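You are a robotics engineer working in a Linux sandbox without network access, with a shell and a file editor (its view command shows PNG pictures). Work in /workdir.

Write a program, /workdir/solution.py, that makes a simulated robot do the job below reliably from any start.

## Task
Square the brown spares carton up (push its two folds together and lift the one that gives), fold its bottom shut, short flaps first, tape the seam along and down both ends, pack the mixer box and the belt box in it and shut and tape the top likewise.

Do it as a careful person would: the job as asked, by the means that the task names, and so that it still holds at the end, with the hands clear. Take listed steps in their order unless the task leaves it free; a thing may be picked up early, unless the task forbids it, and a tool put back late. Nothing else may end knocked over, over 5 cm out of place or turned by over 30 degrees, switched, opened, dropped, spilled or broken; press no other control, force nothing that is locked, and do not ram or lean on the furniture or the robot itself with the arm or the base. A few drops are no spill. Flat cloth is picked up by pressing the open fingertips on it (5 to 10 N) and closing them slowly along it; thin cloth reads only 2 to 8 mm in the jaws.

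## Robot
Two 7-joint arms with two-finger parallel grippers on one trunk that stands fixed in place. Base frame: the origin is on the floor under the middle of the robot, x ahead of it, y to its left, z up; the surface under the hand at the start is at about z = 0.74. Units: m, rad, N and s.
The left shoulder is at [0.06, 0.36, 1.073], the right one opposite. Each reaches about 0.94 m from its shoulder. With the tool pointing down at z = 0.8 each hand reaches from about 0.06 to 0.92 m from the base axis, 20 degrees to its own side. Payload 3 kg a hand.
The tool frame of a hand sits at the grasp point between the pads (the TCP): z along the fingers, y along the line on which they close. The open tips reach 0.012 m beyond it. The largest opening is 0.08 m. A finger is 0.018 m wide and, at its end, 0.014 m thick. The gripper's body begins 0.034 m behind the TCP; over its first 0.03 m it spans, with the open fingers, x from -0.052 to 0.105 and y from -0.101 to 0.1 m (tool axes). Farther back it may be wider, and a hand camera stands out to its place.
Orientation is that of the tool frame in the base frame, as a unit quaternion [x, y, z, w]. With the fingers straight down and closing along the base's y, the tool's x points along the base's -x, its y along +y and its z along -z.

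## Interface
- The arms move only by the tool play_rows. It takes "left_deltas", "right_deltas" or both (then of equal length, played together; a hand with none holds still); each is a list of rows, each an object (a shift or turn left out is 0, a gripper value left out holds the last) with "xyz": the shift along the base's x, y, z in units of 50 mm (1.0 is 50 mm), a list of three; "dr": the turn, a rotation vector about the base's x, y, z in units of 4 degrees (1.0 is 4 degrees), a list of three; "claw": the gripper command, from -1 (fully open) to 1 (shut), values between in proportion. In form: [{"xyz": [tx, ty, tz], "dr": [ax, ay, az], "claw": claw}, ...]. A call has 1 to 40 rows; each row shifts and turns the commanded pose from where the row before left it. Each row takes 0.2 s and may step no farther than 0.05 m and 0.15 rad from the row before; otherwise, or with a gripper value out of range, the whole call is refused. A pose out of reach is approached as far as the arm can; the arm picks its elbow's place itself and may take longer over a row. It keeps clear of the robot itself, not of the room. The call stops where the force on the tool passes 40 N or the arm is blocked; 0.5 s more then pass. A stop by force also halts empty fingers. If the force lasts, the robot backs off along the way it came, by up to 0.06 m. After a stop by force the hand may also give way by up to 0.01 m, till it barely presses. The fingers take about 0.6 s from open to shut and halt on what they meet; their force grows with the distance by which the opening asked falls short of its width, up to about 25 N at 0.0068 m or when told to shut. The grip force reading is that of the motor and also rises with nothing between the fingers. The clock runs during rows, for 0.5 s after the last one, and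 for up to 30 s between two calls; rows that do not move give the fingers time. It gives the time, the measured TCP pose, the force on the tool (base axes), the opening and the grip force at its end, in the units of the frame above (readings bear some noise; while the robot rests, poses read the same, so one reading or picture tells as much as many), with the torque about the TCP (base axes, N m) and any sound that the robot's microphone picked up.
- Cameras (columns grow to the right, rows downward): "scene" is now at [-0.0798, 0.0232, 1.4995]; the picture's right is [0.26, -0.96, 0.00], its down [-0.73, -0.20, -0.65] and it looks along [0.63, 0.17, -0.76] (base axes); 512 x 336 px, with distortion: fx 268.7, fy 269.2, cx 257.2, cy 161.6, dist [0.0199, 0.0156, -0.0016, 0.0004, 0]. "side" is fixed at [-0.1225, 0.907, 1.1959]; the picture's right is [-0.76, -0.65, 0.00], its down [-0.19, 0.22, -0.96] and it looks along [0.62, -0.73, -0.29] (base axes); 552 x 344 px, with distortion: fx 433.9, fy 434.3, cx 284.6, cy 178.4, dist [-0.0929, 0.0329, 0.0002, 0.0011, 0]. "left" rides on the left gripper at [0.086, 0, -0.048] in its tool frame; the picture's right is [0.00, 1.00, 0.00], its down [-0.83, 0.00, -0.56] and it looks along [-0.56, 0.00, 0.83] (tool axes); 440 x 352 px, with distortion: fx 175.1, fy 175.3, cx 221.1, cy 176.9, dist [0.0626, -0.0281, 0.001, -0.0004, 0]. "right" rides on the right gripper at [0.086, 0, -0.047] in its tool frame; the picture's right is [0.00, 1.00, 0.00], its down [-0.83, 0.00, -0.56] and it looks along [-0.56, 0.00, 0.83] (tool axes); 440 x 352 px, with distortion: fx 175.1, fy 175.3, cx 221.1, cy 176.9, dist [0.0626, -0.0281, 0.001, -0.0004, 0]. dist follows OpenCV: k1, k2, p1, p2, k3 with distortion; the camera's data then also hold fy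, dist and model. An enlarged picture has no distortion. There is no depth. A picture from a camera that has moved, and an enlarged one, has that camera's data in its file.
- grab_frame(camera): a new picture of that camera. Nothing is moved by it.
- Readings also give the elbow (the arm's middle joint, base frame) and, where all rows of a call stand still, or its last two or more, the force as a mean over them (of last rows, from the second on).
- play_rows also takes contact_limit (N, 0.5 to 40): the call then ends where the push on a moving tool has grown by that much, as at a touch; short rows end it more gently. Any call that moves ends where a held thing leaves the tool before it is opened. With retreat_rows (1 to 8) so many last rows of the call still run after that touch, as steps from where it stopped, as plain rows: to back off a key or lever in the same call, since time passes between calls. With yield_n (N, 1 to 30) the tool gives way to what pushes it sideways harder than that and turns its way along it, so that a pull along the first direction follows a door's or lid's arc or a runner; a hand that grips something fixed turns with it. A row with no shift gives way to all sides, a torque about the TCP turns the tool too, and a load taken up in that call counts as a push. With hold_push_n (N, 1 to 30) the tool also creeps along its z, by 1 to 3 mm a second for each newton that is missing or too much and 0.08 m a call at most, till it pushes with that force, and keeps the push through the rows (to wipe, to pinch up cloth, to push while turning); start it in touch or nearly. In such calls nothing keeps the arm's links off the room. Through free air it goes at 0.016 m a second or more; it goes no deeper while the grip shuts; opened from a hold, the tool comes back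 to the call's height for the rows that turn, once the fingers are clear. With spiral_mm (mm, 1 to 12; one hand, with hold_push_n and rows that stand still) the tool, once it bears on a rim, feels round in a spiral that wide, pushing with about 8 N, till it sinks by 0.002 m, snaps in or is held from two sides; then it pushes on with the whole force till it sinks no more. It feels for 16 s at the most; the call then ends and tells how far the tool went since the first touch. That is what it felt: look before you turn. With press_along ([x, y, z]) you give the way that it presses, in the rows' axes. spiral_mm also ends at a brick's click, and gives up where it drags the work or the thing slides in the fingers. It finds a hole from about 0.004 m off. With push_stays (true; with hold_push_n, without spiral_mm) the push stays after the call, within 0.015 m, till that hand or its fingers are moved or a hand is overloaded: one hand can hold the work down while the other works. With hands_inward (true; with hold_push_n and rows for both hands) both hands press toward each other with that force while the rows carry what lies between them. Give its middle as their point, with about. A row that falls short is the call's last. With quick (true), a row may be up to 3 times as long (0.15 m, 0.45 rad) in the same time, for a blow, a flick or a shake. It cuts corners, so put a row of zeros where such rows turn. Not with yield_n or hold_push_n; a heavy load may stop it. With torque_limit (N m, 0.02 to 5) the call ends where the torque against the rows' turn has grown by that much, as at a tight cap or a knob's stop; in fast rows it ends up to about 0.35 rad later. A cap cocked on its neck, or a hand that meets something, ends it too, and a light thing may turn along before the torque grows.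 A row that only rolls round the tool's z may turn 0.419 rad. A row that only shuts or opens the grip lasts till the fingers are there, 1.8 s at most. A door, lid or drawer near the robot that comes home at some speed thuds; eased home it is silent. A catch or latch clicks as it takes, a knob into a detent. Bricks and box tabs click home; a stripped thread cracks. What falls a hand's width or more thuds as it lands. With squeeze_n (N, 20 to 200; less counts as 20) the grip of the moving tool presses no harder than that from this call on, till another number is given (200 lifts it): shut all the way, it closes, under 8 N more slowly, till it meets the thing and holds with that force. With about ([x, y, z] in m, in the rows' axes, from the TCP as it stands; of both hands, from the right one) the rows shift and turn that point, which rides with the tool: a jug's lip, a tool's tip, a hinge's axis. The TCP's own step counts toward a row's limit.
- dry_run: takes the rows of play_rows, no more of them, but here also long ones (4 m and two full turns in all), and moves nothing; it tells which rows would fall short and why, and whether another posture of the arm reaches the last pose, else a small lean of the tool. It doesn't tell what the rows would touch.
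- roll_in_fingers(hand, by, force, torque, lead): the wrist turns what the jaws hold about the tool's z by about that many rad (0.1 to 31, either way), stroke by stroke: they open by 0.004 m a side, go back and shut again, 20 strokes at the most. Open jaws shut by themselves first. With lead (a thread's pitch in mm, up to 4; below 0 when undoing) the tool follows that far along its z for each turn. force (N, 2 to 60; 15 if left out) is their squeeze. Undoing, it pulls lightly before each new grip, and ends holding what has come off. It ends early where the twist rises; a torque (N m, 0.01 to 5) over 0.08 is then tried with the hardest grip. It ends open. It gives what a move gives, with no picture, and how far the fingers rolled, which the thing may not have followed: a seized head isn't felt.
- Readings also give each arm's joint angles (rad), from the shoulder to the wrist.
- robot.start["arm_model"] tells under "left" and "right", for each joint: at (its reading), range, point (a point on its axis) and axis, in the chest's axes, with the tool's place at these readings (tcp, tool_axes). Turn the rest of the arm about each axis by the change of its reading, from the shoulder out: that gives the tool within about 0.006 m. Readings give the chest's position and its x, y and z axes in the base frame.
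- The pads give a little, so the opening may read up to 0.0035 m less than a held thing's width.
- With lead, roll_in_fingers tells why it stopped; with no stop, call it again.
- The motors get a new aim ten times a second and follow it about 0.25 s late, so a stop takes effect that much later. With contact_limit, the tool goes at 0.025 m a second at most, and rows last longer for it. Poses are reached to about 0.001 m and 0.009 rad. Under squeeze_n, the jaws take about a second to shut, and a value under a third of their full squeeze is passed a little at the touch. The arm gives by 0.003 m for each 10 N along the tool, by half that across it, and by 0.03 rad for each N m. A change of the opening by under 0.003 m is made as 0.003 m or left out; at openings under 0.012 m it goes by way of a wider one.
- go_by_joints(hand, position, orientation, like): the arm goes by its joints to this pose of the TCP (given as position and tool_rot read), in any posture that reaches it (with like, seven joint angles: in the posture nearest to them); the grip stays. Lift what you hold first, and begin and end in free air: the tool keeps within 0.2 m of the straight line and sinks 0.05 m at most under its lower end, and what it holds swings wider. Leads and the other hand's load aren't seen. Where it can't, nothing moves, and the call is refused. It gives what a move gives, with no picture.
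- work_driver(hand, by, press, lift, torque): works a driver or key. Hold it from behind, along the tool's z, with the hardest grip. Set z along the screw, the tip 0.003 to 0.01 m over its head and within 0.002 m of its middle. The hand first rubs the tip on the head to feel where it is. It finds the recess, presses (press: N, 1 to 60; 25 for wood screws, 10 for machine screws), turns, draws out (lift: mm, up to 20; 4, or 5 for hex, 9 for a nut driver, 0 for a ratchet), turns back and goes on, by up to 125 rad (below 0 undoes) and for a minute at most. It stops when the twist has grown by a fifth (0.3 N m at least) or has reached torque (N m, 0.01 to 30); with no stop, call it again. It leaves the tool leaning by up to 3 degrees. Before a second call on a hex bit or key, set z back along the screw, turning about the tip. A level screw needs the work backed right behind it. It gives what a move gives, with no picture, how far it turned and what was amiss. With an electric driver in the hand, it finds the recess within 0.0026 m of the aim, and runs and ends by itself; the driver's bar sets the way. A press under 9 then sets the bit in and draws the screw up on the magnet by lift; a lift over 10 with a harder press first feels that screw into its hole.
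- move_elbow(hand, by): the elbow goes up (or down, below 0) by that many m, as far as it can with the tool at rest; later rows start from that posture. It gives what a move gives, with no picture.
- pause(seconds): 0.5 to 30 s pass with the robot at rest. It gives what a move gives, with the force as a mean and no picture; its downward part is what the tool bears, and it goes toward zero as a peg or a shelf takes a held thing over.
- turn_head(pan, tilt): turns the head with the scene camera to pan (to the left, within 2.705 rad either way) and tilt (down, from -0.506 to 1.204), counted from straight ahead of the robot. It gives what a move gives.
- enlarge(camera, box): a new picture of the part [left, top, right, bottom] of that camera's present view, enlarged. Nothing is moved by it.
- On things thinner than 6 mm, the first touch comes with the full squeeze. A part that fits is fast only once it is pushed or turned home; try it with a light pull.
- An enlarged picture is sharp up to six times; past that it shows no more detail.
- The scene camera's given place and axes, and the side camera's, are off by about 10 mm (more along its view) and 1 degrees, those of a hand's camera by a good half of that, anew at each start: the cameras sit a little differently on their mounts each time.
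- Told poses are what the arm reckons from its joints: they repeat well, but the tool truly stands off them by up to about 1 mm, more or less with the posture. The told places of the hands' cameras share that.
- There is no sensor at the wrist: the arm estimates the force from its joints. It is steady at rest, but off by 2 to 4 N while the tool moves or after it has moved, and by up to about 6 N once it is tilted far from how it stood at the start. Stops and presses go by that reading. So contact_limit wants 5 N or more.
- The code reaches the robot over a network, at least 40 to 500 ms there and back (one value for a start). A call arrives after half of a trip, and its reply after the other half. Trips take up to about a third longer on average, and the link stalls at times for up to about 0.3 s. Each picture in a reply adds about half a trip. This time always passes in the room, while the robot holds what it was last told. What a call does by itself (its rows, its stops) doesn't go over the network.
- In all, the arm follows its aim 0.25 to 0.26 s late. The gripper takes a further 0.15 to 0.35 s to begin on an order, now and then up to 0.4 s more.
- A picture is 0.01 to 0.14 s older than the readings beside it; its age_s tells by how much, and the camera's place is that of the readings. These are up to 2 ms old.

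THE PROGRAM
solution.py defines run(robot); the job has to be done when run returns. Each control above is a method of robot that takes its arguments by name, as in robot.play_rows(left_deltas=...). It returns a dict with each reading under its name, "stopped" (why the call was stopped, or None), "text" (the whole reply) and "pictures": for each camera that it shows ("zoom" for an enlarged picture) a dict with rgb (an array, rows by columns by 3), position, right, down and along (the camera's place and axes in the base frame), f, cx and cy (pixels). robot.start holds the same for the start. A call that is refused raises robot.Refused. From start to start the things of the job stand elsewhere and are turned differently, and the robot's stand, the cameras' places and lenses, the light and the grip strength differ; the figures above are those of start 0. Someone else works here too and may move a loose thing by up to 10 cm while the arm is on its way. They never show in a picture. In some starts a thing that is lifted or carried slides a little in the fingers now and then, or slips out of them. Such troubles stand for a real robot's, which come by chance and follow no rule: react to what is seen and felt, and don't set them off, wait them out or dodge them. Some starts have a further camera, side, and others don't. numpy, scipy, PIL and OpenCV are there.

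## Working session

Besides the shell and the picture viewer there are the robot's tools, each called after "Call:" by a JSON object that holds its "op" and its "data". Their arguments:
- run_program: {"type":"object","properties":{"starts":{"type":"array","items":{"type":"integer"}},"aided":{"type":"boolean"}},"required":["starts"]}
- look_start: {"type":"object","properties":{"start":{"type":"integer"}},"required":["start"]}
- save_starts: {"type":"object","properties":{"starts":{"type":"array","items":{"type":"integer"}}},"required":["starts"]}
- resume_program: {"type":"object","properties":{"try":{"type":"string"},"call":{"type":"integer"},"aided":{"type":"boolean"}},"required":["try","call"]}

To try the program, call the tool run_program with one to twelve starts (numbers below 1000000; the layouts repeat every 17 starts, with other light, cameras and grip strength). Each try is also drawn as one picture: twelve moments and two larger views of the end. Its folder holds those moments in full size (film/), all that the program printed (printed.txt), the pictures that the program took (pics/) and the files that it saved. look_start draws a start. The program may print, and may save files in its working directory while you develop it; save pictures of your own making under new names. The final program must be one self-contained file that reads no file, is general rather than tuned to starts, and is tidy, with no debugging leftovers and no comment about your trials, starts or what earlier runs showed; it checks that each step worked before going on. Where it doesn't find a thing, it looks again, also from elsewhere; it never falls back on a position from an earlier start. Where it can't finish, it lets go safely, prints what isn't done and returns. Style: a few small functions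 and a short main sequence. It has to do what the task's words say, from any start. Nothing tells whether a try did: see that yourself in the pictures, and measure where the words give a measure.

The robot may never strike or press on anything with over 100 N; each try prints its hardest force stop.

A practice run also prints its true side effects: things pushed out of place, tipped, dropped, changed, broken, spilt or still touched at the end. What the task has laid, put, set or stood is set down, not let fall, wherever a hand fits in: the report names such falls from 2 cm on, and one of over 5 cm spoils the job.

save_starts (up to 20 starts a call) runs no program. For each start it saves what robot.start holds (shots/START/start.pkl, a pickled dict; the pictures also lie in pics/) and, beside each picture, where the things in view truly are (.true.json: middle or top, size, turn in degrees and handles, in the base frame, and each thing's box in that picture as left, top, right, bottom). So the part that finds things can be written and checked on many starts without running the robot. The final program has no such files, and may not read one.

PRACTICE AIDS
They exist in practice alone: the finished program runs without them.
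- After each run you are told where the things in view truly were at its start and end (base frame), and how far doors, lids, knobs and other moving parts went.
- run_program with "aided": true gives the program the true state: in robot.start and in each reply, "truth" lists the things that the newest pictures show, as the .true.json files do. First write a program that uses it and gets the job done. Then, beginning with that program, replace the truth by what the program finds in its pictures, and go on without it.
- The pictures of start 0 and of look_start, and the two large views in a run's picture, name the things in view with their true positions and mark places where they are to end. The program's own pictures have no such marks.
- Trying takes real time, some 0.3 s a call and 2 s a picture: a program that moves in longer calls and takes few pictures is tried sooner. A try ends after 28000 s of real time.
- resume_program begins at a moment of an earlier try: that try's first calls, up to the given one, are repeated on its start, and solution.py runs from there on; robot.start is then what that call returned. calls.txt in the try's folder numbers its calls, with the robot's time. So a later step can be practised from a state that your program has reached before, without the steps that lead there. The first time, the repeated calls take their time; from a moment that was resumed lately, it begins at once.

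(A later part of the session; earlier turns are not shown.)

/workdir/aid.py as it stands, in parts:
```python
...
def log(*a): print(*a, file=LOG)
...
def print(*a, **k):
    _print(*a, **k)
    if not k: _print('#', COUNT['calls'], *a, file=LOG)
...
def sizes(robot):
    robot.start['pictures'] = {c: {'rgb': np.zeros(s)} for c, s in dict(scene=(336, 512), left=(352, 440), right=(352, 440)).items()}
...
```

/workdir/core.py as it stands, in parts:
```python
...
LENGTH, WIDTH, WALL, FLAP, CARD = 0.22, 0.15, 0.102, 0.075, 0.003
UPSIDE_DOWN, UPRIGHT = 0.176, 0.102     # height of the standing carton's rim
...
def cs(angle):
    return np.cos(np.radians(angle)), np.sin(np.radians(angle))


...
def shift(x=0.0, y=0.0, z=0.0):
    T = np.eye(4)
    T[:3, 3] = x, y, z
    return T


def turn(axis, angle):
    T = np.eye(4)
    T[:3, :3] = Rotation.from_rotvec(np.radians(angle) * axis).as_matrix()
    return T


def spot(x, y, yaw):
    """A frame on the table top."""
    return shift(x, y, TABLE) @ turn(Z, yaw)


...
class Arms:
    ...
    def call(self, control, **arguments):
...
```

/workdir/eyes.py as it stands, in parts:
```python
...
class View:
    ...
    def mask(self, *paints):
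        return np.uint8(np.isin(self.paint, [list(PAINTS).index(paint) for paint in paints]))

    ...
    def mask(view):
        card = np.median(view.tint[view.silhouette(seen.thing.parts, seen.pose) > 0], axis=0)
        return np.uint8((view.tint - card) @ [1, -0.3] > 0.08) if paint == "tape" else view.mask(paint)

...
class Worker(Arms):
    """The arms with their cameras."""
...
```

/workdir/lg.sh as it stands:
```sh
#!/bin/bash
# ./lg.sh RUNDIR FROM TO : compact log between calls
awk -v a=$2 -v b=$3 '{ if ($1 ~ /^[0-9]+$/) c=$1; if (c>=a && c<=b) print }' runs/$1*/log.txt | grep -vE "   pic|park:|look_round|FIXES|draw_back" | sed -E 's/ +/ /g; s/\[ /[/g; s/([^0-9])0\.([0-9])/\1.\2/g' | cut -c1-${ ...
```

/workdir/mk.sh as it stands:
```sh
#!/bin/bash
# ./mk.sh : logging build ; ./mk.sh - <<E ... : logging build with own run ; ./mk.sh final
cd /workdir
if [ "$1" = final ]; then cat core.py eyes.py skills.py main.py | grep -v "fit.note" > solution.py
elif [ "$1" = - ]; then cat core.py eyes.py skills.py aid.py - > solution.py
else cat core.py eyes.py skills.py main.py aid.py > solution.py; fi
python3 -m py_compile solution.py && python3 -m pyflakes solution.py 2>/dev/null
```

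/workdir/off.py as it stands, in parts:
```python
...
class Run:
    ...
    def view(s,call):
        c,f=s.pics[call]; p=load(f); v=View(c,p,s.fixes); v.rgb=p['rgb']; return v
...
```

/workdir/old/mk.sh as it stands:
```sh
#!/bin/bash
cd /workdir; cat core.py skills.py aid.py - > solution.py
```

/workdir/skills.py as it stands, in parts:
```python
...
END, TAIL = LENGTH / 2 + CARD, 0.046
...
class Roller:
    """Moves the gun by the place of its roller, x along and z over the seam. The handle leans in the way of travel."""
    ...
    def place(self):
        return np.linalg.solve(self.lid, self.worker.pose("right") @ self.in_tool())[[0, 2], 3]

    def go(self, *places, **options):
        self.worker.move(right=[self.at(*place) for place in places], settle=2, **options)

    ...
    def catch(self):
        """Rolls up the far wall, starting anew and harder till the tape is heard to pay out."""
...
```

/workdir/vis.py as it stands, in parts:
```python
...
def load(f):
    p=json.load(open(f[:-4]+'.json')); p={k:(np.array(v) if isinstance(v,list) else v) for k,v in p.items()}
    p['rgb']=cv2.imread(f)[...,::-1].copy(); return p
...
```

```bash
cd /workdir; ./lg.sh 053_start17 8 200 190 | sed -E 's/ \[\.[0-9]+, [-.0-9]+, \.86[0-9]\] y/ y/; s/ t90 *$//; s/[lr]bf=(89|90) //g' | head -120
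```

```text
 fit carton slr OK [.541 -.061] -9.7 [0 88 88 54 54] (508, .93, .006, 48695, .53) err(-.4 -1.6 .3)
===== turn the carton for taping after call 11 PLACES {'carton': [.555, -.0589, -10.0]}
12 shunt:652 t330 L[.56 .053 1.042] F[2 1 0] g79.9 R[.521 -.175 1.042] F[0 -1 2] g79.9 | Bb=53 fbf=53 lw=89 y-10
 fit carton s OK [.541 -.061] -9.8 [0 88 88 54 52] (296, .98, .003, 29856, .67) err(-.2 -1.8 .2)
14 shunt:654 t333 L[.56 .054 .901] F[0 0 -1] g79.9 R[.521 -.175 .902] F[1 0 1] g79.9 | Bb=53 fbf=53 lw=89 y-10
15 shunt:655 t335 L[.556 .03 .901] F[1 9 0] g79.9 R[.526 -.151 .901] F[-1 -7 0] g79.9 | Bb=53 fbf=53 lw=89 y-10
16 shunt:656 t340 L[.509 .027 .902] F[-3 8 -2] g79.9 R[.573 -.145 .902] F[3 -6 0] g79.9 | Bb=53 fbf=53 lw=87 y20
17 shunt:657 t341 L[.503 .046 .902] F[0 1 0] g79.9 R[.579 -.163 .902] F[0 0 1] g79.9 | Bb=53 fbf=53 lw=87 y20
18 shunt:658 t343 L[.5 .05 1.021] F[0 2 1] g79.9 R[.58 -.169 1.022] F[1 0 -1] g79.9 | Bb=53 fbf=53 lw=87 y20
 fit carton slr OK [.548 -.057] 19.9 [2 88 88 56 52] (490, .84, .007, 48922, .46) err(-.7 -.6 -.1)
 fit carton slr OK [.548 -.056] 19.3 [2 88 88 54 48] (449, .83, .011, 48669, .42) err(-.6 -.3 -.7)
===== tape the bottom after call 27 PLACES {'carton': [.555, -.0589, -10.0]}
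 fit tape gun s OK [.442 -.318] 10.7 [] (242, .94, .002, 14307, .54) err(-1.5 .6 .7)
30 pick:505 t365 R[.493 -.308 .841] F[0 1 1] g79.9 | Bb=53 fbf=53 lw=87 y20
 fit tape gun r OK [.443 -.319] 11.0 [] (248, .92, .017, 10568, .65) err(-.7 -.5 1.0)
32 pick:507 t369 R[.494 -.309 .767] F[2 0 0] g79.9 | Bb=53 fbf=53 lw=87 y20
33 grip:155 t370 R[.494 -.309 .767] F[2 0 1] g22.1 | GUN h[51 1 -1] sag-.2 tw-.5 Bb=53 fbf=53 lw=87 y20
 handle z -10.9 sag -1.2 grip 28
35 tape_seam:841 t376 R[.494 -.309 1.105] F[1 1 -3] g21.8 | GUN h[52 1 -4] sag3.2 tw-.0 Bb=53 fbf=53 lw=87 y20
36 tape_seam:842 t382 R[.627 -.03 1.203] F[-1 0 -4] g21.8 | GUN h[51 0 -4] sag3.4 tw-.1 Bb=53 fbf=53 lw=87 y20
 handle z -6.9 sag 5.3 grip 28
 fit carton s OK [.548 -.057] 19.7 [2 88 88 52 53] (301, .96, .006, 32354, .59) err(-.9 -1.1 -.3)
39 run_tape:820 t385 R[.712 -.004 1.121] F[-1 0 -5] g21.8 | GUN h[52 0 -3] sag3.4 tw-.3 Bb=53 fbf=53 lw=87 y20
40 run_tape:821 t388 L[.489 -.078 .988] F[2 3 1] g64.9 | GUN h[52 0 -4] sag3.4 tw-.3 Bb=53 fbf=53 lw=87 y20
41 run_tape:822 t391 L[.49 -.079 .932] F[2 2 14] g63.9 | GUN h[52 0 -4] sag3.5 tw-.2 Bb=90 fbf=90 lw=87 y20
42 run_tape:823 t393 R[.725 0. 1.052] F[0 0 -3] g21.8 | GUN h[52 0 -4] sag3.9 tw-.2 Bb=90 fbf=90 lw=87 y20
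43 bear:781 t396 R[.706 -.006 1.054] F[5 1 -5] g22.1 | GUN h[52 -1 -4] sag3.0 tw.5 Bb=90 fbf=90 lw=87 y20
44 bear:781 t397 R[.704 -.007 1.054] F[4 1 -4] g22.4 | GUN h[52 -2 -4] sag3.7 tw1.6 Bb=90 fbf=90 lw=87 y20
45 bear:781 t398 R[.702 -.009 1.054] F[4 3 -5] g22.4 | GUN h[52 -2 -3] sag3.3 tw2.6 Bb=90 fbf=90 lw=87 y20
46 bear:781 t400 R[.7 -.009 1.055] F[4 2 -4] g22.8 | GUN h[51 -3 -4] sag3.2 tw2.7 Bb=90 fbf=90 lw=87 y20
47 leave:814 t402 R[.667 -.02 1.202] F[0 0 -3] g21.8 | GUN h[50 0 -3] sag2.9 tw-.1 Bb=90 fbf=90 lw=87 y20
# 47 Trouble: the roller does not meet the carton
50 put_back:170 t412 R[.495 -.308 .798] F[2 0 -2] g21.8 | GUN h[49 0 -9] sag9.3 tw.1 Bb=53 fbf=53 lw=87 y20
51 set_down:162 t415 R[.496 -.308 .768] F[0 0 -2] g21.8 | GUN h[49 0 -1] sag.4 tw-.0 Bb=53 fbf=53 lw=87 y20 t90 STOP in row 1 (right hand): the force on the 
52 set_down:165 t417 R[.496 -.308 .768] F[0 1 2] g74.8 | Bb=53 fbf=53 lw=87 y20
 fit carton slr OK [.544 -.058] 19.6 [2 90 90 87 89] (429, .78, .007, 49629, .45) err(-.7 -.8 -.4)
 fit carton slr OK [.543 -.058] 19.5 [3 88 88 56 53] (505, .87, .008, 50506, .47) err(-1.5 -.7 -.5)
 mark ['scene', 'left', 'right'] tape .02
 fit tape gun s OK [.445 -.317] 11.1 [] (242, .95, .005, 14280, .54) err(-1.7 .6 .1)
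66 pick:505 t442 R[.497 -.306 .84 ] F[1 2 0] g79.9 | Bb=53 fbf=53 lw=87 y20
 fit tape gun r OK [.447 -.318] 11.3 [] (255, .92, .009, 10867, .66) err(-.6 -.6 .3)
68 pick:507 t446 R[.498 -.308 .767] F[1 2 1] g79.9 | Bb=53 fbf=53 lw=87 y20
69 grip:155 t447 R[.498 -.308 .768] F[1 2 1] g22.1 | GUN h[52 0 -1] sag-.4 tw-.0 Bb=53 fbf=53 lw=87 y20
 handle z -10.8 sag -1.4 grip 28
71 tape_seam:841 t452 R[.498 -.308 1.103] F[1 2 -4] g21.8 | GUN h[53 0 -7] sag5.3 tw-.1 Bb=53 fbf=53 lw=87 y20
72 tape_seam:842 t459 R[.623 -.029 1.202] F[-1 1 -5] g21.8 | GUN h[53 0 -5] sag5.1 tw-.2 Bb=53 fbf=53 lw=87 y20
 handle z -6.4 sag 7.5 grip 28
 fit carton s OK [.543 -.058] 19.5 [2 90 90 90 90] (257, .85, .007, 33244, .55) err(-1.0 -1.2 -.5)
75 run_tape:820 t462 R[.71 -.003 1.122] F[-1 1 -3] g21.8 | GUN h[53 0 -6] sag5.5 tw-.1 Bb=53 fbf=53 lw=87 y20
76 run_tape:821 t465 L[.485 -.079 .988] F[1 2 0] g64.6 | GUN h[53 0 -6] sag5.5 tw-.1 Bb=53 fbf=53 lw=87 y20
77 run_tape:822 t468 L[.485 -.08 .932] F[0 2 16] g63.6 | GUN h[53 -1 -6] sag5.5 tw-.1 Bb=90 fbf=90 lw=87 y20
78 run_tape:823 t470 R[.721 .001 1.051] F[-1 0 -2] g21.8 | GUN h[54 0 -6] sag5.5 tw-.4 Bb=90 fbf=90 lw=87 y20
79 bear:781 t472 R[.703 -.006 1.053] F[4 1 -4] g22.1 | GUN h[53 -1 -6] sag5.3 tw.7 Bb=90 fbf=90 lw=87 y20
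80 catch:794 t474 R[.703 -.006 1.053] F[4 1 -4] g22.1 | GUN h[53 -1 -6] sag5.9 tw.8 Bb=90 fbf=90 lw=87 y20
81 catch:795 t476 R[.702 -.007 1.064] F[2 1 -5] g22.1 | GUN h[53 -1 -6] sag5.1 tw1.3 Bb=90 fbf=90 lw=87 y20
82 catch:798 t478 R[.717 -.001 1.052] F[-2 0 -3] g21.8 | GUN h[53 0 -5] sag5.5 tw-.4 Bb=90 fbf=90 lw=87 y20
83 catch:794 t480 R[.701 -.007 1.054] F[5 1 -3] g22.1 | GUN h[53 -1 -6] sag5.6 tw1.3 Bb=90 fbf=90 lw=87 y20
84 catch:795 t482 R[.701 -.007 1.063] F[3 1 -5] g22.4 | GUN h[52 -2 -6] sag5.6 tw2.0 Bb=90 fbf=90 lw=87 y20
85 catch:798 t484 R[.717 -.001 1.052] F[-1 0 -4] g21.8 | GUN h[53 0 -6] sag5.3 tw.2 Bb=90 fbf=90 lw=87 y20
86 catch:794 t487 R[.699 -.007 1.054] F[4 2 -4] g22.4 | GUN h[52 -2 -5] sag5.4 tw1.9 Bb=90 fbf=90 lw=87 y20
87 catch:795 t489 R[.699 -.008 1.063] F[3 2 -5] g22.4 | GUN h[52 -2 -5] sag5.5 tw2.0 Bb=90 fbf=90 lw=87 y20
88 catch:798 t491 R[.717 -.001 1.052] F[-1 0 -4] g21.8 | GUN h[52 -1 -5] sag5.3 tw.4 Bb=90 fbf=90 lw=87 y20
89 catch:794 t494 R[.697 -.009 1.054] F[4 3 -4] g22.4 | GUN h[51 -3 -5] sag5.2 tw2.7 Bb=90 fbf=90 lw=87 y20
90 catch:795 t496 R[.697 -.009 1.064] F[4 2 -4] g22.8 | GUN h[51 -2 -6] sag5.4 tw2.8 Bb=90 fbf=90 lw=87 y20
91 catch:798 t498 R[.717 -.001 1.052] F[0 0 -4] g21.8 | GUN h[51 0 -6] sag5.5 tw-.1 Bb=90 fbf=90 lw=87 y20
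92 leave:814 t501 R[.671 -.017 1.201] F[0 0 -4] g21.8 | GUN h[51 0 -6] sag5.6 tw.0 Bb=90 fbf=90 lw=87 y20
# 92 Trouble: the tape does not catch
95 put_back:170 t511 R[.498 -.307 .798] F[1 1 -4] g21.8 | GUN h[50 0 -7] sag6.4 tw-.2 Bb=53 fbf=53 lw=87 y20
96 set_down:162 t514 R[.498 -.308 .768] F[-1 0 -1] g21.8 | GUN h[50 1 -2] sag.9 tw-.4 Bb=53 fbf=53 lw=87 y20 t90 STOP in row 1 (right hand): the force on th
97 set_down:165 t516 R[.497 -.309 .768] F[0 1 0] g74.5 | Bb=53 fbf=53 lw=87 y20
 fit carton slr OK [.54 -.059] 19.7 [2 90 90 88 89] (417, .75, .007, 51394, .43) err(-.6 -.9 -.3)
 mark ['scene', 'left', 'right'] tape .02
 fit tape gun s OK [.448 -.317] 11.3 [] (237, .94, .004, 14101, .53) err(-1.6 .7 .3)
111 pick:505 t540 R[.5 -.307 .84 ] F[2 0 0] g79.6 | Bb=53 fbf=53 lw=87 y20
 fit tape gun r OK [.45 -.318] 11.8 [] (236, .89, .015, 10637, .61) err(-.7 -1.1 .8)
113 pick:507 t544 R[.5 -.308 .767] F[2 0 1] g79.6 | Bb=53 fbf=53 lw=87 y20
114 grip:155 t546 R[.501 -.308 .767] F[2 0 1] g21.8 | GUN h[52 0 -1] sag-1.0 tw-.2 Bb=53 fbf=53 lw=87 y20
 handle z -11.7 sag -2.1 grip 28
116 tape_seam:841 t551 R[.5 -.309 1.103] F[2 1 -5] g21.8 | GUN h[51 0 -1] sag-1.0 tw-.3 Bb=53 fbf=53 lw=87 y20
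117 tape_seam:842 t557 R[.618 -.032 1.202] F[-1 0 -5] g21.8 | GUN h[52 0 -1] sag-.6 tw-.1 Bb=53 fbf=53 lw=87 y20
 handle z -7.7 sag 1.0 grip 28
 fit carton s OK [.54 -.059] 19.6 [2 90 90 90 90] (269, .88, .006, 33534, .57) err(-.8 -1.0 -.4)
120 run_tape:820 t560 R[.703 -.006 1.121] F[-1 2 -4] g21.8 | GUN h[52 0 -1] sag-.5 tw-.1 Bb=53 fbf=53 lw=87 y20
121 run_tape:821 t564 L[.481 -.081 .988] F[1 0 0] g64.9 | GUN h[53 0 0] sag-1.0 tw-.4 Bb=53 fbf=53 lw=87 y20
122 run_tape:822 t566 L[.481 -.082 .932] F[3 1 14] g63.9 | GUN h[52 0 -1] sag-.4 tw-.2 Bb=90 fbf=90 lw=87 y20
123 run_tape:823 t568 R[.715 -.002 1.052] F[-1 0 -5] g21.8 | GUN h[52 0 0] sag-.9 tw-.0 Bb=90 fbf=90 lw=87 y20
124 bear:781 t571 R[.697 -.009 1.054] F[4 2 -3] g22.4 | GUN h[52 -2 -1] sag-.3 tw1.4 Bb=90 fbf=90 lw=87 y20
125 bear:781 t572 R[.694 -.01 1.054] F[4 1 -4] g22.4 | GUN h[51 -3 -1] sag-.1 tw2.7 Bb=90 fbf=90 lw=87 y20
126 bear:781 t574 R[.69 -.011 1.054] F[4 2 -4] g23.1 | GUN h[51 -3 -1] sag-.4 tw3.3 Bb=90 fbf=90 lw=87 y20
127 bear:781 t575 R[.687 -.013 1.054] F[5 2 -5] g23.5 | GUN h[50 -4 -1] sag-.2 tw4.7 Bb=90 fbf=90 lw=87 y20
128 leave:814 t579 R[.653 -.024 1.202] F[-1 0 -3] g21.8 | GUN h[50 0 -1] sag.1 tw.0 Bb=90 fbf=90 ftf=1 lw=87 y20
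# 128 Trouble: the roller does not meet the carton
131 put_back:170 t589 R[.501 -.307 .798] F[1 0 -2] g21.8 | GUN h[49 0 -2] sag.6 tw-.2 Bb=53 Bt=1 fbf=53 lw=87 y20
132 set_down:162 t591 R[.502 -.307 .767] F[0 0 -3] g21.8 | GUN h[50 0 -2] sag.4 tw-.1 Bb=53 Bt=1 fbf=53 lw=87 y20 t90 STOP in row 1 (right hand): the force 
133 set_down:165 t593 R[.502 -.307 .767] F[1 0 0] g74.8 | Bb=53 Bt=1 fbf=53 lw=87 y20
 fit carton slr OK [.537 -.061] 19.4 [2 90 90 87 89] (448, .81, .008, 51565, .46) err(.0 -.7 -.6)
 mark ['scene', 'left', 'right'] tape .02
 fit tape gun s OK [.452 -.317] 12.0 [] (235, .93, .001, 14023, .52) err(-1.7 .8 .0)
147 pick:505 t618 R[.504 -.306 .841] F[1 0 3] g79.9 | Bb=53 Bt=1 fbf=53 lw=87 y20
 fit tape gun r OK [.453 -.317] 12.5 [] (245, .9, .019, 10812, .63) err(-.8 .0 .5)
149 pick:507 t622 R[.504 -.307 .768] F[1 0 1] g79.9 | Bb=53 Bt=1 fbf=53 lw=87 y20
150 grip:155 t624 R[.504 -.307 .768] F[1 0 1] g21.8 | GUN h[51 1 0] sag-.4 tw-.5 Bb=53 Bt=1 fbf=53 lw=87 y20
 handle z -10.3 sag -1.6 grip 28
152 tape_seam:841 t629 R[.504 -.307 1.105] F[1 1 -4] g21.8 | GUN h[52 0 -1] sag-.1 tw-.1 Bb=53 Bt=1 fbf=53 lw=87 y20
153 tape_seam:842 t635 R[.617 -.036 1.203] F[-1 1 -4] g21.8 | GUN h[52 0 0] sag-.3 tw-.0 Bb=53 Bt=1 fbf=53 lw=87 y20
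 handle z -6.8 sag 1.2 grip 28
 fit carton s OK [.536 -.062] 19.3 [2 90 90 90 90] (271, .88, .008, 33257, .58) err(-.6 -.9 -.7)
156 run_tape:820 t638 R[.702 -.01 1.122] F[-1 1 -4] g21.8 | GUN h[53 0 0] sag.0 tw-.0 Bb=53 Bt=1 fbf=53 lw=87 y20
157 run_tape:821 t642 L[.477 -.083 .988] F[0 1 -1] g64.6 | GUN h[53 0 0] sag.2 tw-.5 Bb=53 Bt=1 fbf=53 lw=87 y20
158 run_tape:822 t644 L[.478 -.084 .932] F[0 2 15] g63.2 | GUN h[53 0 0] sag.3 tw-.5 Bb=90 fbf=90 lw=87 y20
159 run_tape:823 t646 R[.715 -.006 1.053] F[-1 1 -4] g21.8 | GUN h[52 0 0] sag.4 tw-.1 Bb=90 fbf=90 ftf=1 lw=87 y20
160 bear:781 t649 R[.696 -.013 1.055] F[4 2 -5] g22.1 | GUN h[52 -1 0] sag.3 tw.9 Bb=90 fbf=90 ftf=1 lw=87 y20
161 bear:781 t650 R[.694 -.013 1.055] F[4 3 -4] g22.1 | GUN h[53 -1 0] sag.1 tw.8 Bb=90 fbf=90 ftf=1 lw=87 y20
162 bear:781 t652 R[.693 -.014 1.056] F[4 3 -3] g22.4 | GUN h[52 -2 0] sag-.1 tw1.4 Bb=90 fbf=90 ftf=1 lw=87 y20
163 catch:794 t653 R[.692 -.014 1.055] F[4 3 -3] g22.4 | GUN h[52 -1 0] sag-.1 tw1.5 Bb=90 fbf=90 ftf=1 lw=87 y20
164 catch:795 t655 R[.692 -.014 1.065] F[3 1 -5] g22.4 | GUN h[53 -2 0] sag.1 tw1.6 Bb=90 fbf=90 ftf=1 lw=87 y20
165 catch:798 t657 R[.707 -.008 1.053] F[-2 0 -3] g21.8 | GUN h[52 0 0] sag.4 tw-.0 Bb=90 fbf=90 ftf=1 lw=87 y20
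166 catch:794 t659 R[.69 -.015 1.055] F[4 2 -3] g22.8 | GUN h[51 -3 0] sag.1 tw3.0 Bb=90 fbf=90 ftf=1 lw=87 y20
167 catch:795 t661 R[.69 -.015 1.065] F[3 2 -4] g22.8 | GUN h[51 -2 0] sag-.1 tw2.2 Bb=90 fbf=90 ftf=1 lw=87 y20
168 catch:798 t664 R[.707 -.008 1.054] F[-1 1 -2] g21.8 | GUN h[51 0 0] sag-.2 tw-.1 Bb=90 fbf=90 ftf=1 lw=87 y20
```

```bash
cd /workdir
grep -rhoE "finger_force: *[0-9.]+" runs/*/printed.txt runs/*/log.txt 2>/dev/null | sort | uniq -c | sort -k3 -n | tail -5; grep -l "grip" runs/*/printed.txt | head -30 | tr '\n' ' '; cat kin.py; cat reach.py | head -60
cat > t.py <<'E'
exec(open('off.py').read())
R=Run('053_start17'); ims=[]
for c in (34,37,115,118):
    v=R.view(c); im=v.rgb[...,::-1].copy(); m=v.mask('red'); e=cv2.morphologyEx(m,cv2.MORPH_GRADIENT,np.ones((2,2)))>0; im[e]=(0,255,0); ims.append(im)
cv2.imwrite('pics/m.png',np.hstack(ims))
E
python3 t.py
```

```text
      1 finger_force: 0.7
      1 finger_force: 27.3
      1 finger_force: 27.6
      2 finger_force: 28.3
      1 finger_force: 41.4
import pickle,numpy as np
from scipy.spatial.transform import Rotation as Rot
S=pickle.load(open('/workdir/shots/1/start.pkl','rb')); CH=np.array([0,0,1.073])
class Arm:
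    def __init__(s,h):
        m=S['arm_model'][h]; s.at=np.array(m['at']); s.lim=np.array(m['range']); s.pt=np.array(m['point'])+CH; s.ax=np.array(m['axis']); s.ax/=np.linalg.norm(s.ax,axis=1)[:,None]
        s.tcp=np.array(m['tcp'])+CH; s.R=Rot.from_matrix(np.array(m['tool_axes']).T).as_matrix(); s.home=s.at.copy()
    def fk(s,q):
        R=np.eye(3); t=np.zeros(3); P=[];A=[]
        Q=Rot.from_rotvec(s.ax*(q-s.at)[:,None]).as_matrix()
        for i in range(7):
            P.append(R@s.pt[i]+t); A.append(R@s.ax[i]); t=t+R@(s.pt[i]-Q[i]@s.pt[i]); R=R@Q[i]
        return R@s.tcp+t,R@s.R,np.array(P),np.array(A)
    def ik(s,q,p,R,it=12,null=0.0):
        q=q.copy()
        for _ in range(it):
            p0,R0,P,A=s.fk(q); e=np.r_[p-p0,Rot.from_matrix(R@R0.T).as_rotvec()]
            J=np.vstack([np.cross(A,p0-P).T,A.T]); Ji=J.T@np.linalg.inv(J@J.T+1e-5*np.eye(6))
            g=np.exp(-(q-s.lim[:,0])/0.25)-np.exp(-(s.lim[:,1]-q)/0.25)
            q=q+Ji@e+null*(np.eye(7)-Ji@J)@np.clip(g,-1,1)
            if np.abs(e).max()<1e-4 and not null: break
        return q
    def follow(s,q,W,null=0.0):
        out=[]; p0,R0=s.fk(q)[:2]
        for p,R in W:
            rv=Rot.from_matrix(R@R0.T).as_rotvec(); k=int(max(1,np.linalg.norm(p-p0)/0.04,np.linalg.norm(rv)/0.13))
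            for f in np.arange(1,k+1)/k: q=s.ik(q,p0+f*(p-p0),Rot.from_rotvec(rv*f).as_matrix()@R0,3,null)
            q=s.ik(q,p,R); out.append(q); p0,R0=p,R
        return np.array(out)
    def margin(s,Q):
        m=np.minimum(Q-s.lim[:,0],s.lim[:,1]-Q); i=np.unravel_index(m.argmin(),m.shape); return '%5.2f(j%d,w%d)'%(m.min(),i[1]+1,i[0])
"""offline reach check: fake arms follow the paths from the park posture"""
import numpy as np, sys
from kin import Arm
exec(open('core.py').read()); exec(open('skills.py').read())
say=gsay=zoom=joints=lambda *a,**k:None
np.seterr(all='ignore')
ARM={h:Arm(h) for h in HANDS}
for a in ARM.values(): a.lim[3,0]=0.5
def chain(h,q):
    p,R,P,A=ARM[h].fk(q); z=R[:,2]; K=[P[0],P[3],P[4],p-0.222*z,p-0.11*z]
    return np.vstack([np.linspace(a,b,6) for a,b in zip(K,K[1:])])
class Fake:
    def __init__(s):
        s.now={'left_finger_gap':0.0218,'right_finger_gap':0.0218}; s.worst={h:(9,0,0) for h in HANDS}; s.d=9; s.n=0; s.sounds=[]; s.reset()
    def reset(s):
        s.aim=dict(PARK); s.q={h:ARM[h].ik(np.array(POSTURE[h]),PARK[h][:3,3],PARK[h][:3,:3]) for h in HANDS}
    def move(s,**k):
        P={h:k[h] for h in HANDS if h in k}; s.n+=1
        for i in range(max(map(len,P.values()))):
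            for h in P:
                T=P[h][min(i,len(P[h])-1)]; a=ARM[h]; s.aim[h]=T
                if s.worst[h][0]<-1: continue
                s.q[h]=q=a.follow(s.q[h],[(T[:3,3],T[:3,:3])],null=0.05)[0]
                m=np.minimum(q-a.lim[:,0],a.lim[:,1]-q); v=m.min() if np.linalg.norm(a.fk(q)[0]-T[:3,3])<0.002 else -9
                if v<s.worst[h][0]: s.worst[h]=(max(v,-9),m.argmin()+1,s.n)
            s.d=min(s.d,np.linalg.norm(chain('left',s.q['left'])[:,None]-chain('right',s.q['right'])[None],axis=2).min())
        return True
    both=Arms.both
    def pose(s,h): return s.aim[h]
    def grip(s,*a): return 0.0218
    def wait(s,*a): pass
park=lambda arms: arms.reset()
print0=print
def check(fn,*args,**kw):
    global print
    f=Fake(); print=lambda *a,**k:None
    try: fn(f,*args,**kw)
    finally: print=print0
    return ' '.join('%5.2f j%d m%d'%f.worst[h] if f.worst[h][0]<9 else '     -     ' for h in HANDS)+' d%.2f'%f.d
```

View /workdir/pics/m.png

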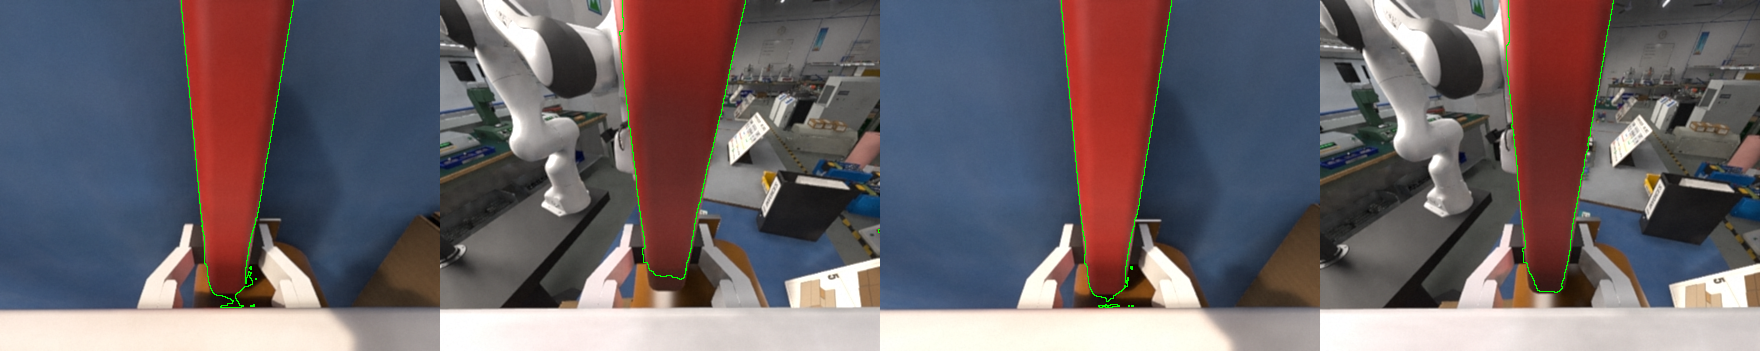

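```bash
cd /workdir; grep -rE "finger_force: *(2|4)" runs/*/printed.txt runs/*/log.txt 2>/dev/null | sed -E 's/:.*(right|left)_finger_force: *([24][0-9.]+).*/ \2/' | head; python3 - <<'E'
import pickle,numpy as np
d=pickle.load(open('/workdir/shots/1/start.pkl','rb')); print(d.keys()); print(d['arm_model']['right']['range']); print(d['text'][:1500] if 'text' in d else '')
E
```

```text
runs/033_start1/printed.txt 28.3
runs/043_start1/printed.txt 41.4
runs/050_start17/log.txt 27.3
runs/050_start17/log.txt 28.3
runs/050_start17/log.txt 27.6
dict_keys(['stopped', 'text', 'time_s', 'left_position', 'left_tool_rot', 'left_force', 'left_wrist_torque', 'left_finger_gap', 'left_finger_force', 'left_joint angles', 'left_elbow', 'right_position', 'right_tool_rot', 'right_force', 'right_wrist_torque', 'right_finger_gap', 'right_finger_force', 'right_joint angles', 'right_elbow', 'chest position', 'chest axes', 'head pan, tilt', 'pictures', 'arm_model'])
[[-2.86234, 2.86234], [-1.72788, 1.72788], [-2.86234, 2.86234], [0.10472, 3.03687], [-2.86234, 2.86234], [-0.57596, 3.12414], [-3.64774, 2.07694]]
time_s: 0.0
left_position: [0.4898, 0.2833, 1.0075]
left_tool_rot: [0.002, 1.0, 0.001, -0.001]
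left_force: [0.0, 0.0, 0.0]
left_wrist_torque: [0.0, 0.0, 0.0]
left_finger_gap: 0.0799
left_finger_force: 0.1
left_joint angles: [0.075, -0.25, 0.099, 2.52, 0.031, 0.871, 0.15]
left_elbow: [0.0611, 0.3519, 1.3991]
right_position: [0.6131, -0.1392, 1.0448]
right_tool_rot: [0.001, 1.0, 0.0, 0.0]
right_force: [0.0, 0.0, 0.0]
right_wrist_torque: [0.0, 0.0, 0.0]
right_finger_gap: 0.0799
right_finger_force: 0.1
right_joint angles: [0.311, 0.166, 0.072, 1.925, -0.014, 1.051, 0.391]
right_elbow: [0.1849, -0.3139, 1.3708]
chest position: [0.0001, -0.0, 1.0731]
chest axes: [[1.0, -0.0004, 0.0], [0.0004, 1.0, 0.0], [0.0, 0.0, 1.0]]
head pan, tilt: [0.033, 0.815]
```

```bash
cd /workdir; ./mk.sh - <<'E'
def run(robot):
    sizes(robot); w = Worker(robot)
    w.call('grab_frame', camera='scene')
    lid = spot(.5485, -.0565, 19.8) @ shift(z=UPSIDE_DOWN + CARD)
    r = Roller(w, lid, 0); r.lever[0] = 0.19
    def roll(tag, lean, depth):
        log('##', tag, lean, depth)
        r.go((0.07, 0.016, lean), (0.095, 0.016, lean), step=0.008)
        r.go((0.095, 0.0105 - depth, lean), step=0.003)
        r.go((0.08, 0.0105 - depth, lean), step=0.003)
        return 'rip' in w.sounds
    if roll('tilted', -5, 0.009): return
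    r.slip = turn(Y, 5.3)
    for lean, depth in ((-5, 0.001), (-5, 0.002), (-5, 0.003), (-5, 0.0045), (-5, 0.007), (-20, 0.007), (15, 0.007)):
        if roll('level', lean, depth): break
E
```

```text
(no output)
```

Call:
{"op": "resume_program", "data": {"try": "050_start17", "call": 168, "aided": true}}

```text
start 17: the program ran to its end; ended at 393 s after 4 calls; force stops 0; side effects: sc carton back bottom is still touched; sc carton front bottom is still touched; sc gun is still touched; picture: runs/054_start17/film.png
truly, at the start (base frame, m): brown spares carton middle [0.586, -0.001, 0.742], turned -15.0 degrees; mixer box middle [0.657, 0.243, 0.759], turned -178.0 degrees; brown spares carton inside top [0.575, -0.044, 0.818], turned -15.0 degrees; belt box middle [0.441, 0.292, 0.757], turned 155.0 degrees; red tape gun middle [0.54, -0.276, 0.769], turned 8.0 degrees; brown spares carton left bottom flap middle [0.531, -0.074, 0.748], turned to 0.0 degrees (shut 90.0, open 0.0); brown spares carton front bottom flap middle [0.564, -0.087, 0.742], turned to 0.0 degrees (shut 90.0, open 0.0); brown spares carton left wall middle [0.553, 0.008, 0.748], turned to 2.0 degrees (shut 90.0, open 0.0); brown spares carton back bottom flap middle [0.708, -0.126, 0.751], turned to 0.0 degrees (shut 90.0, open 0.0); brown spares carton back wall middle [0.731, -0.04, 0.751], turned to 178.0 degrees (shut 90.0, open 0.0); brown spares carton left top flap middle [0.574, 0.09, 0.748], turned to 0.0 degrees (shut 90.0, open 0.0); brown spares carton front top flap middle [0.609, 0.085, 0.742], turned to 0.0 degrees (shut 90.0, open 0.0); brown spares carton back top flap middle [0.754, 0.046, 0.751], turned to 0.0 degrees (shut 90.0,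 open 0.0)
truly, at the end (base frame, m): brown spares carton middle [0.572, -0.129, 0.866], turned 20.0 degrees; mixer box middle [0.659, 0.397, 0.759], turned 90.0 degrees; brown spares carton inside top [0.545, -0.057, 0.911], turned 20.0 degrees; belt box middle [0.44, 0.397, 0.757], turned 90.0 degrees; brown spares carton left bottom flap middle [0.48, -0.082, 0.913], turned to 90.5 degrees (shut 90.0, open 0.0); brown spares carton front bottom flap middle [0.559, -0.093, 0.917], turned to 90.3 degrees (shut 90.0, open 0.0); red tape gun middle [0.678, -0.004, 1.062], turned 172.0 degrees; brown spares carton back bottom flap middle [0.538, -0.018, 0.917], turned to 90.4 degrees (shut 90.0, open 0.0); brown spares carton left wall middle [0.443, -0.094, 0.866], turned to 87.5 degrees (shut 90.0, open 0.0); brown spares carton back wall middle [0.525, 0.017, 0.866], turned to 92.5 degrees (shut 90.0, open 0.0); brown spares carton right bottom flap middle [0.617, -0.029, 0.913], turned to 90.3 degrees (shut 90.0, open 0.0); brown spares carton left top flap middle [0.443, -0.094, 0.781], turned to -0.0 degrees (shut 90.0, open 0.0); brown spares carton back top flap middle [0.525, 0.017, 0.778], turned to 0.6 degrees (shut 90.0, open 0.0); brown spares carton right wall middle [0.653, -0.017, 0.866], turned to 87.5 degrees (shut 90.0, open 0.0); brown spares carton right top flap middle [0.654, -0.018, 0.781], turned to -0.0 degrees (shut 90.0, open 0.0)
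truly, parts that move: brown spares carton left bottom flap turns from 90 (shut) to 0 (open) degrees: 0 at the start, 0 to 90.5 on the way, 90.5 at the end; brown spares carton front bottom flap turns from 90 (shut) to 0 (open) degrees: 0 at the start, 0 to 90.3 on the way, 90.3 at the end; brown spares carton left wall turns from 90 (shut) to 0 (open) degrees: 2 at the start, 2 to 87.5 on the way, 87.5 at the end; brown spares carton back bottom flap turns from 90 (shut) to 0 (open) degrees: 0 at the start, 0 to 90.4 on the way, 90.4 at the end; brown spares carton back wall turns from 90 (shut) to 0 (open) degrees: 178 at the start, 92.5 to 178 on the way, 92.5 at the end; brown spares carton left top flap turns from 90 (shut) to 0 (open) degrees: 0 at the start, 0 to 0 on the way, -0 at the end; brown spares carton front top flap turns from 90 (shut) to 0 (open) degrees: 0 at the start, 0 to 0 on the way, 0 at the end; brown spares carton back top flap turns from 90 (shut) to 0 (open) degrees: 0 at the start, 0 to 0.6 on the way, 0.6 at the end
```

```bash
cd /workdir; ./lg.sh 054_start17 0 200 190 | sed -E 's/ Bb=.*//'
```

```text
## tilted -5 .009
2 roll:993 t388 R[.685 -.008 1.117] F[-2 0 -5] g21.8 | GUN h[45 0 -4] sag5.3 tw-.1
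3 roll:994 t391 R[.685 -.007 1.111] F[0 2 14] g23.1 rip | GUN h[47 3 -4] sag5.2 tw-4.4
4 roll:995 t393 R[.671 -.011 1.111] F[0 1 11] g23.1 | GUN h[46 3 -3] sag4.8 tw-4.5
```

```bash
cd /workdir; python3 - <<'E'
s=open('solution.py').read()
s=s.replace("    if roll('tilted', -5, 0.009): return\n","")
s=s.replace("((-5, 0.001), (-5, 0.002), (-5, 0.003), (-5, 0.0045), (-5, 0.007), (-20, 0.007), (15, 0.007))","[(0, d / 1e3) for d in (-1, 0, .7, 1.4, 2.1, 2.8, 3.5, 4.5, 5.5, 7, 9)]")
open('solution.py','w').write(s)
E
```

```text
(no output)
```

Call:
{"op": "resume_program", "data": {"try": "050_start17", "call": 168, "aided": true}}

```text
start 17: the program ran to its end; ended at 393 s after 4 calls; force stops 0; side effects: sc carton back bottom is still touched; sc carton front bottom is still touched; sc gun is still touched; picture: runs/055_start17/film.png
truly, at the start (base frame, m): brown spares carton middle [0.586, -0.001, 0.742], turned -15.0 degrees; mixer box middle [0.657, 0.243, 0.759], turned -178.0 degrees; brown spares carton inside top [0.575, -0.044, 0.818], turned -15.0 degrees; belt box middle [0.441, 0.292, 0.757], turned 155.0 degrees; red tape gun middle [0.54, -0.276, 0.769], turned 8.0 degrees; brown spares carton left bottom flap middle [0.531, -0.074, 0.748], turned to 0.0 degrees (shut 90.0, open 0.0); brown spares carton front bottom flap middle [0.564, -0.087, 0.742], turned to 0.0 degrees (shut 90.0, open 0.0); brown spares carton left wall middle [0.553, 0.008, 0.748], turned to 2.0 degrees (shut 90.0, open 0.0); brown spares carton back bottom flap middle [0.708, -0.126, 0.751], turned to 0.0 degrees (shut 90.0, open 0.0); brown spares carton back wall middle [0.731, -0.04, 0.751], turned to 178.0 degrees (shut 90.0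, open 0.0); brown spares carton left top flap middle [0.574, 0.09, 0.748], turned to 0.0 degrees (shut 90.0, open 0.0); brown spares carton front top flap middle [0.609, 0.085, 0.742], turned to 0.0 degrees (shut 90.0, open 0.0); brown spares carton back top flap middle [0.754, 0.046, 0.751], turned to 0.0 degrees (shut 90.0, open 0.0)
truly, at the end (base frame, m): brown spares carton middle [0.572, -0.129, 0.866], turned 20.0 degrees; mixer box middle [0.659, 0.397, 0.759], turned 90.0 degrees; brown spares carton inside top [0.545, -0.057, 0.911], turned 20.0 degrees; belt box middle [0.44, 0.397, 0.757], turned 90.0 degrees; brown spares carton left bottom flap middle [0.48, -0.083, 0.913], turned to 90.3 degrees (shut 90.0, open 0.0); brown spares carton front bottom flap middle [0.559, -0.093, 0.917], turned to 90.3 degrees (shut 90.0, open 0.0); red tape gun middle [0.672, -0.011, 1.072], turned -29.0 degrees; brown spares carton back bottom flap middle [0.538, -0.019, 0.917], turned to 90.3 degrees (shut 90.0, open 0.0); brown spares carton left wall middle [0.443, -0.094, 0.866], turned to 87.4 degrees (shut 90.0, open 0.0); brown spares carton back wall middle [0.525, 0.017, 0.866], turned to 92.6 degrees (shut 90.0, open 0.0); brown spares carton right bottom flap middle [0.617, -0.029, 0.913], turned to 90.2 degrees (shut 90.0, open 0.0); brown spares carton left top flap middle [0.443, -0.094, 0.781], turned to -0.0 degrees (shut 90.0, open 0.0); brown spares carton back top flap middle [0.525, 0.017, 0.778], turned to 0.5 degrees (shut 90.0, open 0.0); brown spares carton right wall middle [0.654, -0.018, 0.866], turned to 87.4 degrees (shut 90.0, open 0.0); brown spares carton right top flap middle [0.654, -0.018, 0.781], turned to -0.0 degrees (shut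 90.0, open 0.0)
truly, parts that move: brown spares carton left bottom flap turns from 90 (shut) to 0 (open) degrees: 0 at the start, 0 to 90.3 on the way, 90.3 at the end; brown spares carton front bottom flap turns from 90 (shut) to 0 (open) degrees: 0 at the start, 0 to 90.3 on the way, 90.3 at the end; brown spares carton left wall turns from 90 (shut) to 0 (open) degrees: 2 at the start, 2 to 87.4 on the way, 87.4 at the end; brown spares carton back bottom flap turns from 90 (shut) to 0 (open) degrees: 0 at the start, 0 to 90.3 on the way, 90.3 at the end; brown spares carton back wall turns from 90 (shut) to 0 (open) degrees: 178 at the start, 92.5 to 178 on the way, 92.6 at the end; brown spares carton left top flap turns from 90 (shut) to 0 (open) degrees: 0 at the start, 0 to 0 on the way, -0 at the end; brown spares carton front top flap turns from 90 (shut) to 0 (open) degrees: 0 at the start, 0 to 0 on the way, 0 at the end; brown spares carton back top flap turns from 90 (shut) to 0 (open) degrees: 0 at the start, 0 to 0.5 on the way, 0.5 at the end
```

```bash
cd /workdir; ./lg.sh 055_start17 0 200 190 | sed -E 's/ Bb=.*//'
```

```text
## level 0 -.001
2 roll:993 t389 R[.67 -.013 1.121] F[-2 1 -4] g21.8 rip | GUN h[45 0 -4] sag5.4 tw-.4
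3 roll:994 t390 R[.67 -.013 1.12 ] F[-1 1 4] g21.8 rip | GUN h[45 0 -4] sag5.4 tw-.4
4 roll:995 t393 R[.656 -.018 1.12 ] F[0 -1 5] g21.8 rip | GUN h[45 0 -4] sag5.3 tw-.4
```

```bash
cd /workdir
./mk.sh - <<'E'
def run(robot):
    sizes(robot); w = Worker(robot)
    w.call('grab_frame', camera='scene')
    lid = spot(.5485, -.0565, 19.8) @ shift(z=UPSIDE_DOWN + CARD)
    r = Roller(w, lid, 0); r.lever[0] = 0.19; r.slip = turn(Y, 5.3)
    def roll(skew, lean, force):
        r.skew = skew
        r.go((END + 0.024, -TAIL, lean), step=0.01)
        arm = (r.lever @ [cs(lean), cs(lean + 90)])[0]
        arm = r.lever[0] * cs(lean)[0] - r.lever[1] * cs(lean)[1]
        d = force * (0.0005 + 0.02 * arm * arm)
        w.sounds = ''
        r.go((END + 0.0105 - d, -TAIL, lean), (END + 0.0105 - d, 0.008 - TAIL, lean), step=0.003)
        log('## skew', skew, 'lean', lean, 'F', force, 'd %.1f' % (d * 1e3), 'at %.1f' % (1e3 * (r.place()[0] - END)), w.now['right_wrist_torque'], w.sounds)
        r.go((END + 0.024, 0.008 - TAIL, lean), step=0.01)
        return 'rip' in w.sounds
    for a in [(2.4, -5, 3), (2.4, -5, 4.5), (5, -5, 4.5), (0, -5, 4.5), (-2.5, -5, 4.5), (2.4, -18, 3), (2.4, -18, 4.5), (0, -18, 4.5), (2.4, -18, 6), (0, -18, 6), (2.4, -18, 7.5), (0, -18, 7.5)]:
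        if roll(*a): break
E
```

```text
(no output)
```

Call:
{"op": "resume_program", "data": {"try": "050_start17", "call": 163, "aided": true}}

```text
start 17: the program ran to its end; ended at 392 s after 10 calls; force stops 0; side effects: sc carton back bottom is still touched; sc carton front bottom is still touched; sc gun is still touched; picture: runs/056_start17/film.png
truly, at the start (base frame, m): brown spares carton middle [0.586, -0.001, 0.742], turned -15.0 degrees; mixer box middle [0.657, 0.243, 0.759], turned -178.0 degrees; brown spares carton inside top [0.575, -0.044, 0.818], turned -15.0 degrees; belt box middle [0.441, 0.292, 0.757], turned 155.0 degrees; red tape gun middle [0.54, -0.276, 0.769], turned 8.0 degrees; brown spares carton left bottom flap middle [0.531, -0.074, 0.748], turned to 0.0 degrees (shut 90.0, open 0.0); brown spares carton front bottom flap middle [0.564, -0.087, 0.742], turned to 0.0 degrees (shut 90.0, open 0.0); brown spares carton left wall middle [0.553, 0.008, 0.748], turned to 2.0 degrees (shut 90.0, open 0.0); brown spares carton back bottom flap middle [0.708, -0.126, 0.751], turned to 0.0 degrees (shut 90.0, open 0.0); brown spares carton back wall middle [0.731, -0.04, 0.751], turned to 178.0 degrees (shut 90.0, open 0.0); brown spares carton left top flap middle [0.574, 0.09, 0.748], turned to 0.0 degrees (shut 90.0, open 0.0); brown spares carton front top flap middle [0.609, 0.085, 0.742], turned to 0.0 degrees (shut 90.0, open 0.0); brown spares carton back top flap middle [0.754, 0.046, 0.751], turned to 0.0 degrees (shut 90.0, open 0.0)
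truly, at the end (base frame, m): brown spares carton middle [0.572, -0.129, 0.866], turned 20.0 degrees; mixer box middle [0.659, 0.397, 0.759], turned 90.0 degrees; brown spares carton inside top [0.545, -0.057, 0.911], turned 20.0 degrees; belt box middle [0.44, 0.397, 0.757], turned 90.0 degrees; brown spares carton left bottom flap middle [0.48, -0.083, 0.913], turned to 90.2 degrees (shut 90.0, open 0.0); brown spares carton front bottom flap middle [0.559, -0.093, 0.917], turned to 90.3 degrees (shut 90.0, open 0.0); red tape gun middle [0.74, 0.006, 1.018], turned -161.0 degrees; brown spares carton back bottom flap middle [0.538, -0.019, 0.917], turned to 90.3 degrees (shut 90.0, open 0.0); brown spares carton left wall middle [0.443, -0.094, 0.866], turned to 87.4 degrees (shut 90.0, open 0.0); brown spares carton back wall middle [0.525, 0.017, 0.866], turned to 92.6 degrees (shut 90.0, open 0.0); brown spares carton right bottom flap middle [0.617, -0.029, 0.913], turned to 90.1 degrees (shut 90.0, open 0.0); brown spares carton left top flap middle [0.443, -0.094, 0.781], turned to -0.0 degrees (shut 90.0, open 0.0); brown spares carton back top flap middle [0.525, 0.017, 0.778], turned to 0.5 degrees (shut 90.0, open 0.0); brown spares carton right wall middle [0.654, -0.018, 0.866], turned to 87.4 degrees (shut 90.0, open 0.0); brown spares carton right top flap middle [0.654, -0.018, 0.782], turned to -0.0 degrees (shut 90.0, open 0.0); leaflet middle [1.021, 0.044, 0.873], turned -92.0 degrees
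truly, parts that move: brown spares carton left bottom flap turns from 90 (shut) to 0 (open) degrees: 0 at the start, 0 to 90.2 on the way, 90.2 at the end; brown spares carton front bottom flap turns from 90 (shut) to 0 (open) degrees: 0 at the start, 0 to 90.3 on the way, 90.3 at the end; brown spares carton left wall turns from 90 (shut) to 0 (open) degrees: 2 at the start, 2 to 87.4 on the way, 87.4 at the end; brown spares carton back bottom flap turns from 90 (shut) to 0 (open) degrees: 0 at the start, 0 to 90.3 on the way, 90.3 at the end; brown spares carton back wall turns from 90 (shut) to 0 (open) degrees: 178 at the start, 92.6 to 178 on the way, 92.6 at the end; brown spares carton left top flap turns from 90 (shut) to 0 (open) degrees: 0 at the start, 0 to 0 on the way, -0 at the end; brown spares carton front top flap turns from 90 (shut) to 0 (open) degrees: 0 at the start, 0 to 0 on the way, 0 at the end; brown spares carton back top flap turns from 90 (shut) to 0 (open) degrees: 0 at the start, 0 to 0.5 on the way, 0.5 at the end
```

```bash
cd /workdir; ./lg.sh 056_start17 0 200 190 | sed -E 's/ Bb=.*//' | grep -B1 "##" | grep -v "^--"
```

```text
3 roll:998 t378 R[.711 -.001 1.068] F[2 1 -4] g21.8 | GUN h[45 -1 -4] sag5.1 tw.4
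## skew 2.4 lean -5 F 3 d 3.6 at 10.5 [.18, -.7, -.38] 
6 roll:998 t384 R[.71 -.001 1.068] F[2 2 -5] g22.1 | GUN h[46 0 -4] sag5.1 tw.1
## skew 2.4 lean -5 F 4.5 d 5.4 at 10.0 [.31, -.77, -.47] 
9 roll:998 t390 R[.71 -.004 1.069] F[2 1 -5] g22.1 rip | GUN h[45 0 -4] sag4.8 tw-.1
## skew 5 lean -5 F 4.5 d 5.4 at 10.4 [.31, -.76, -.42] rip
```

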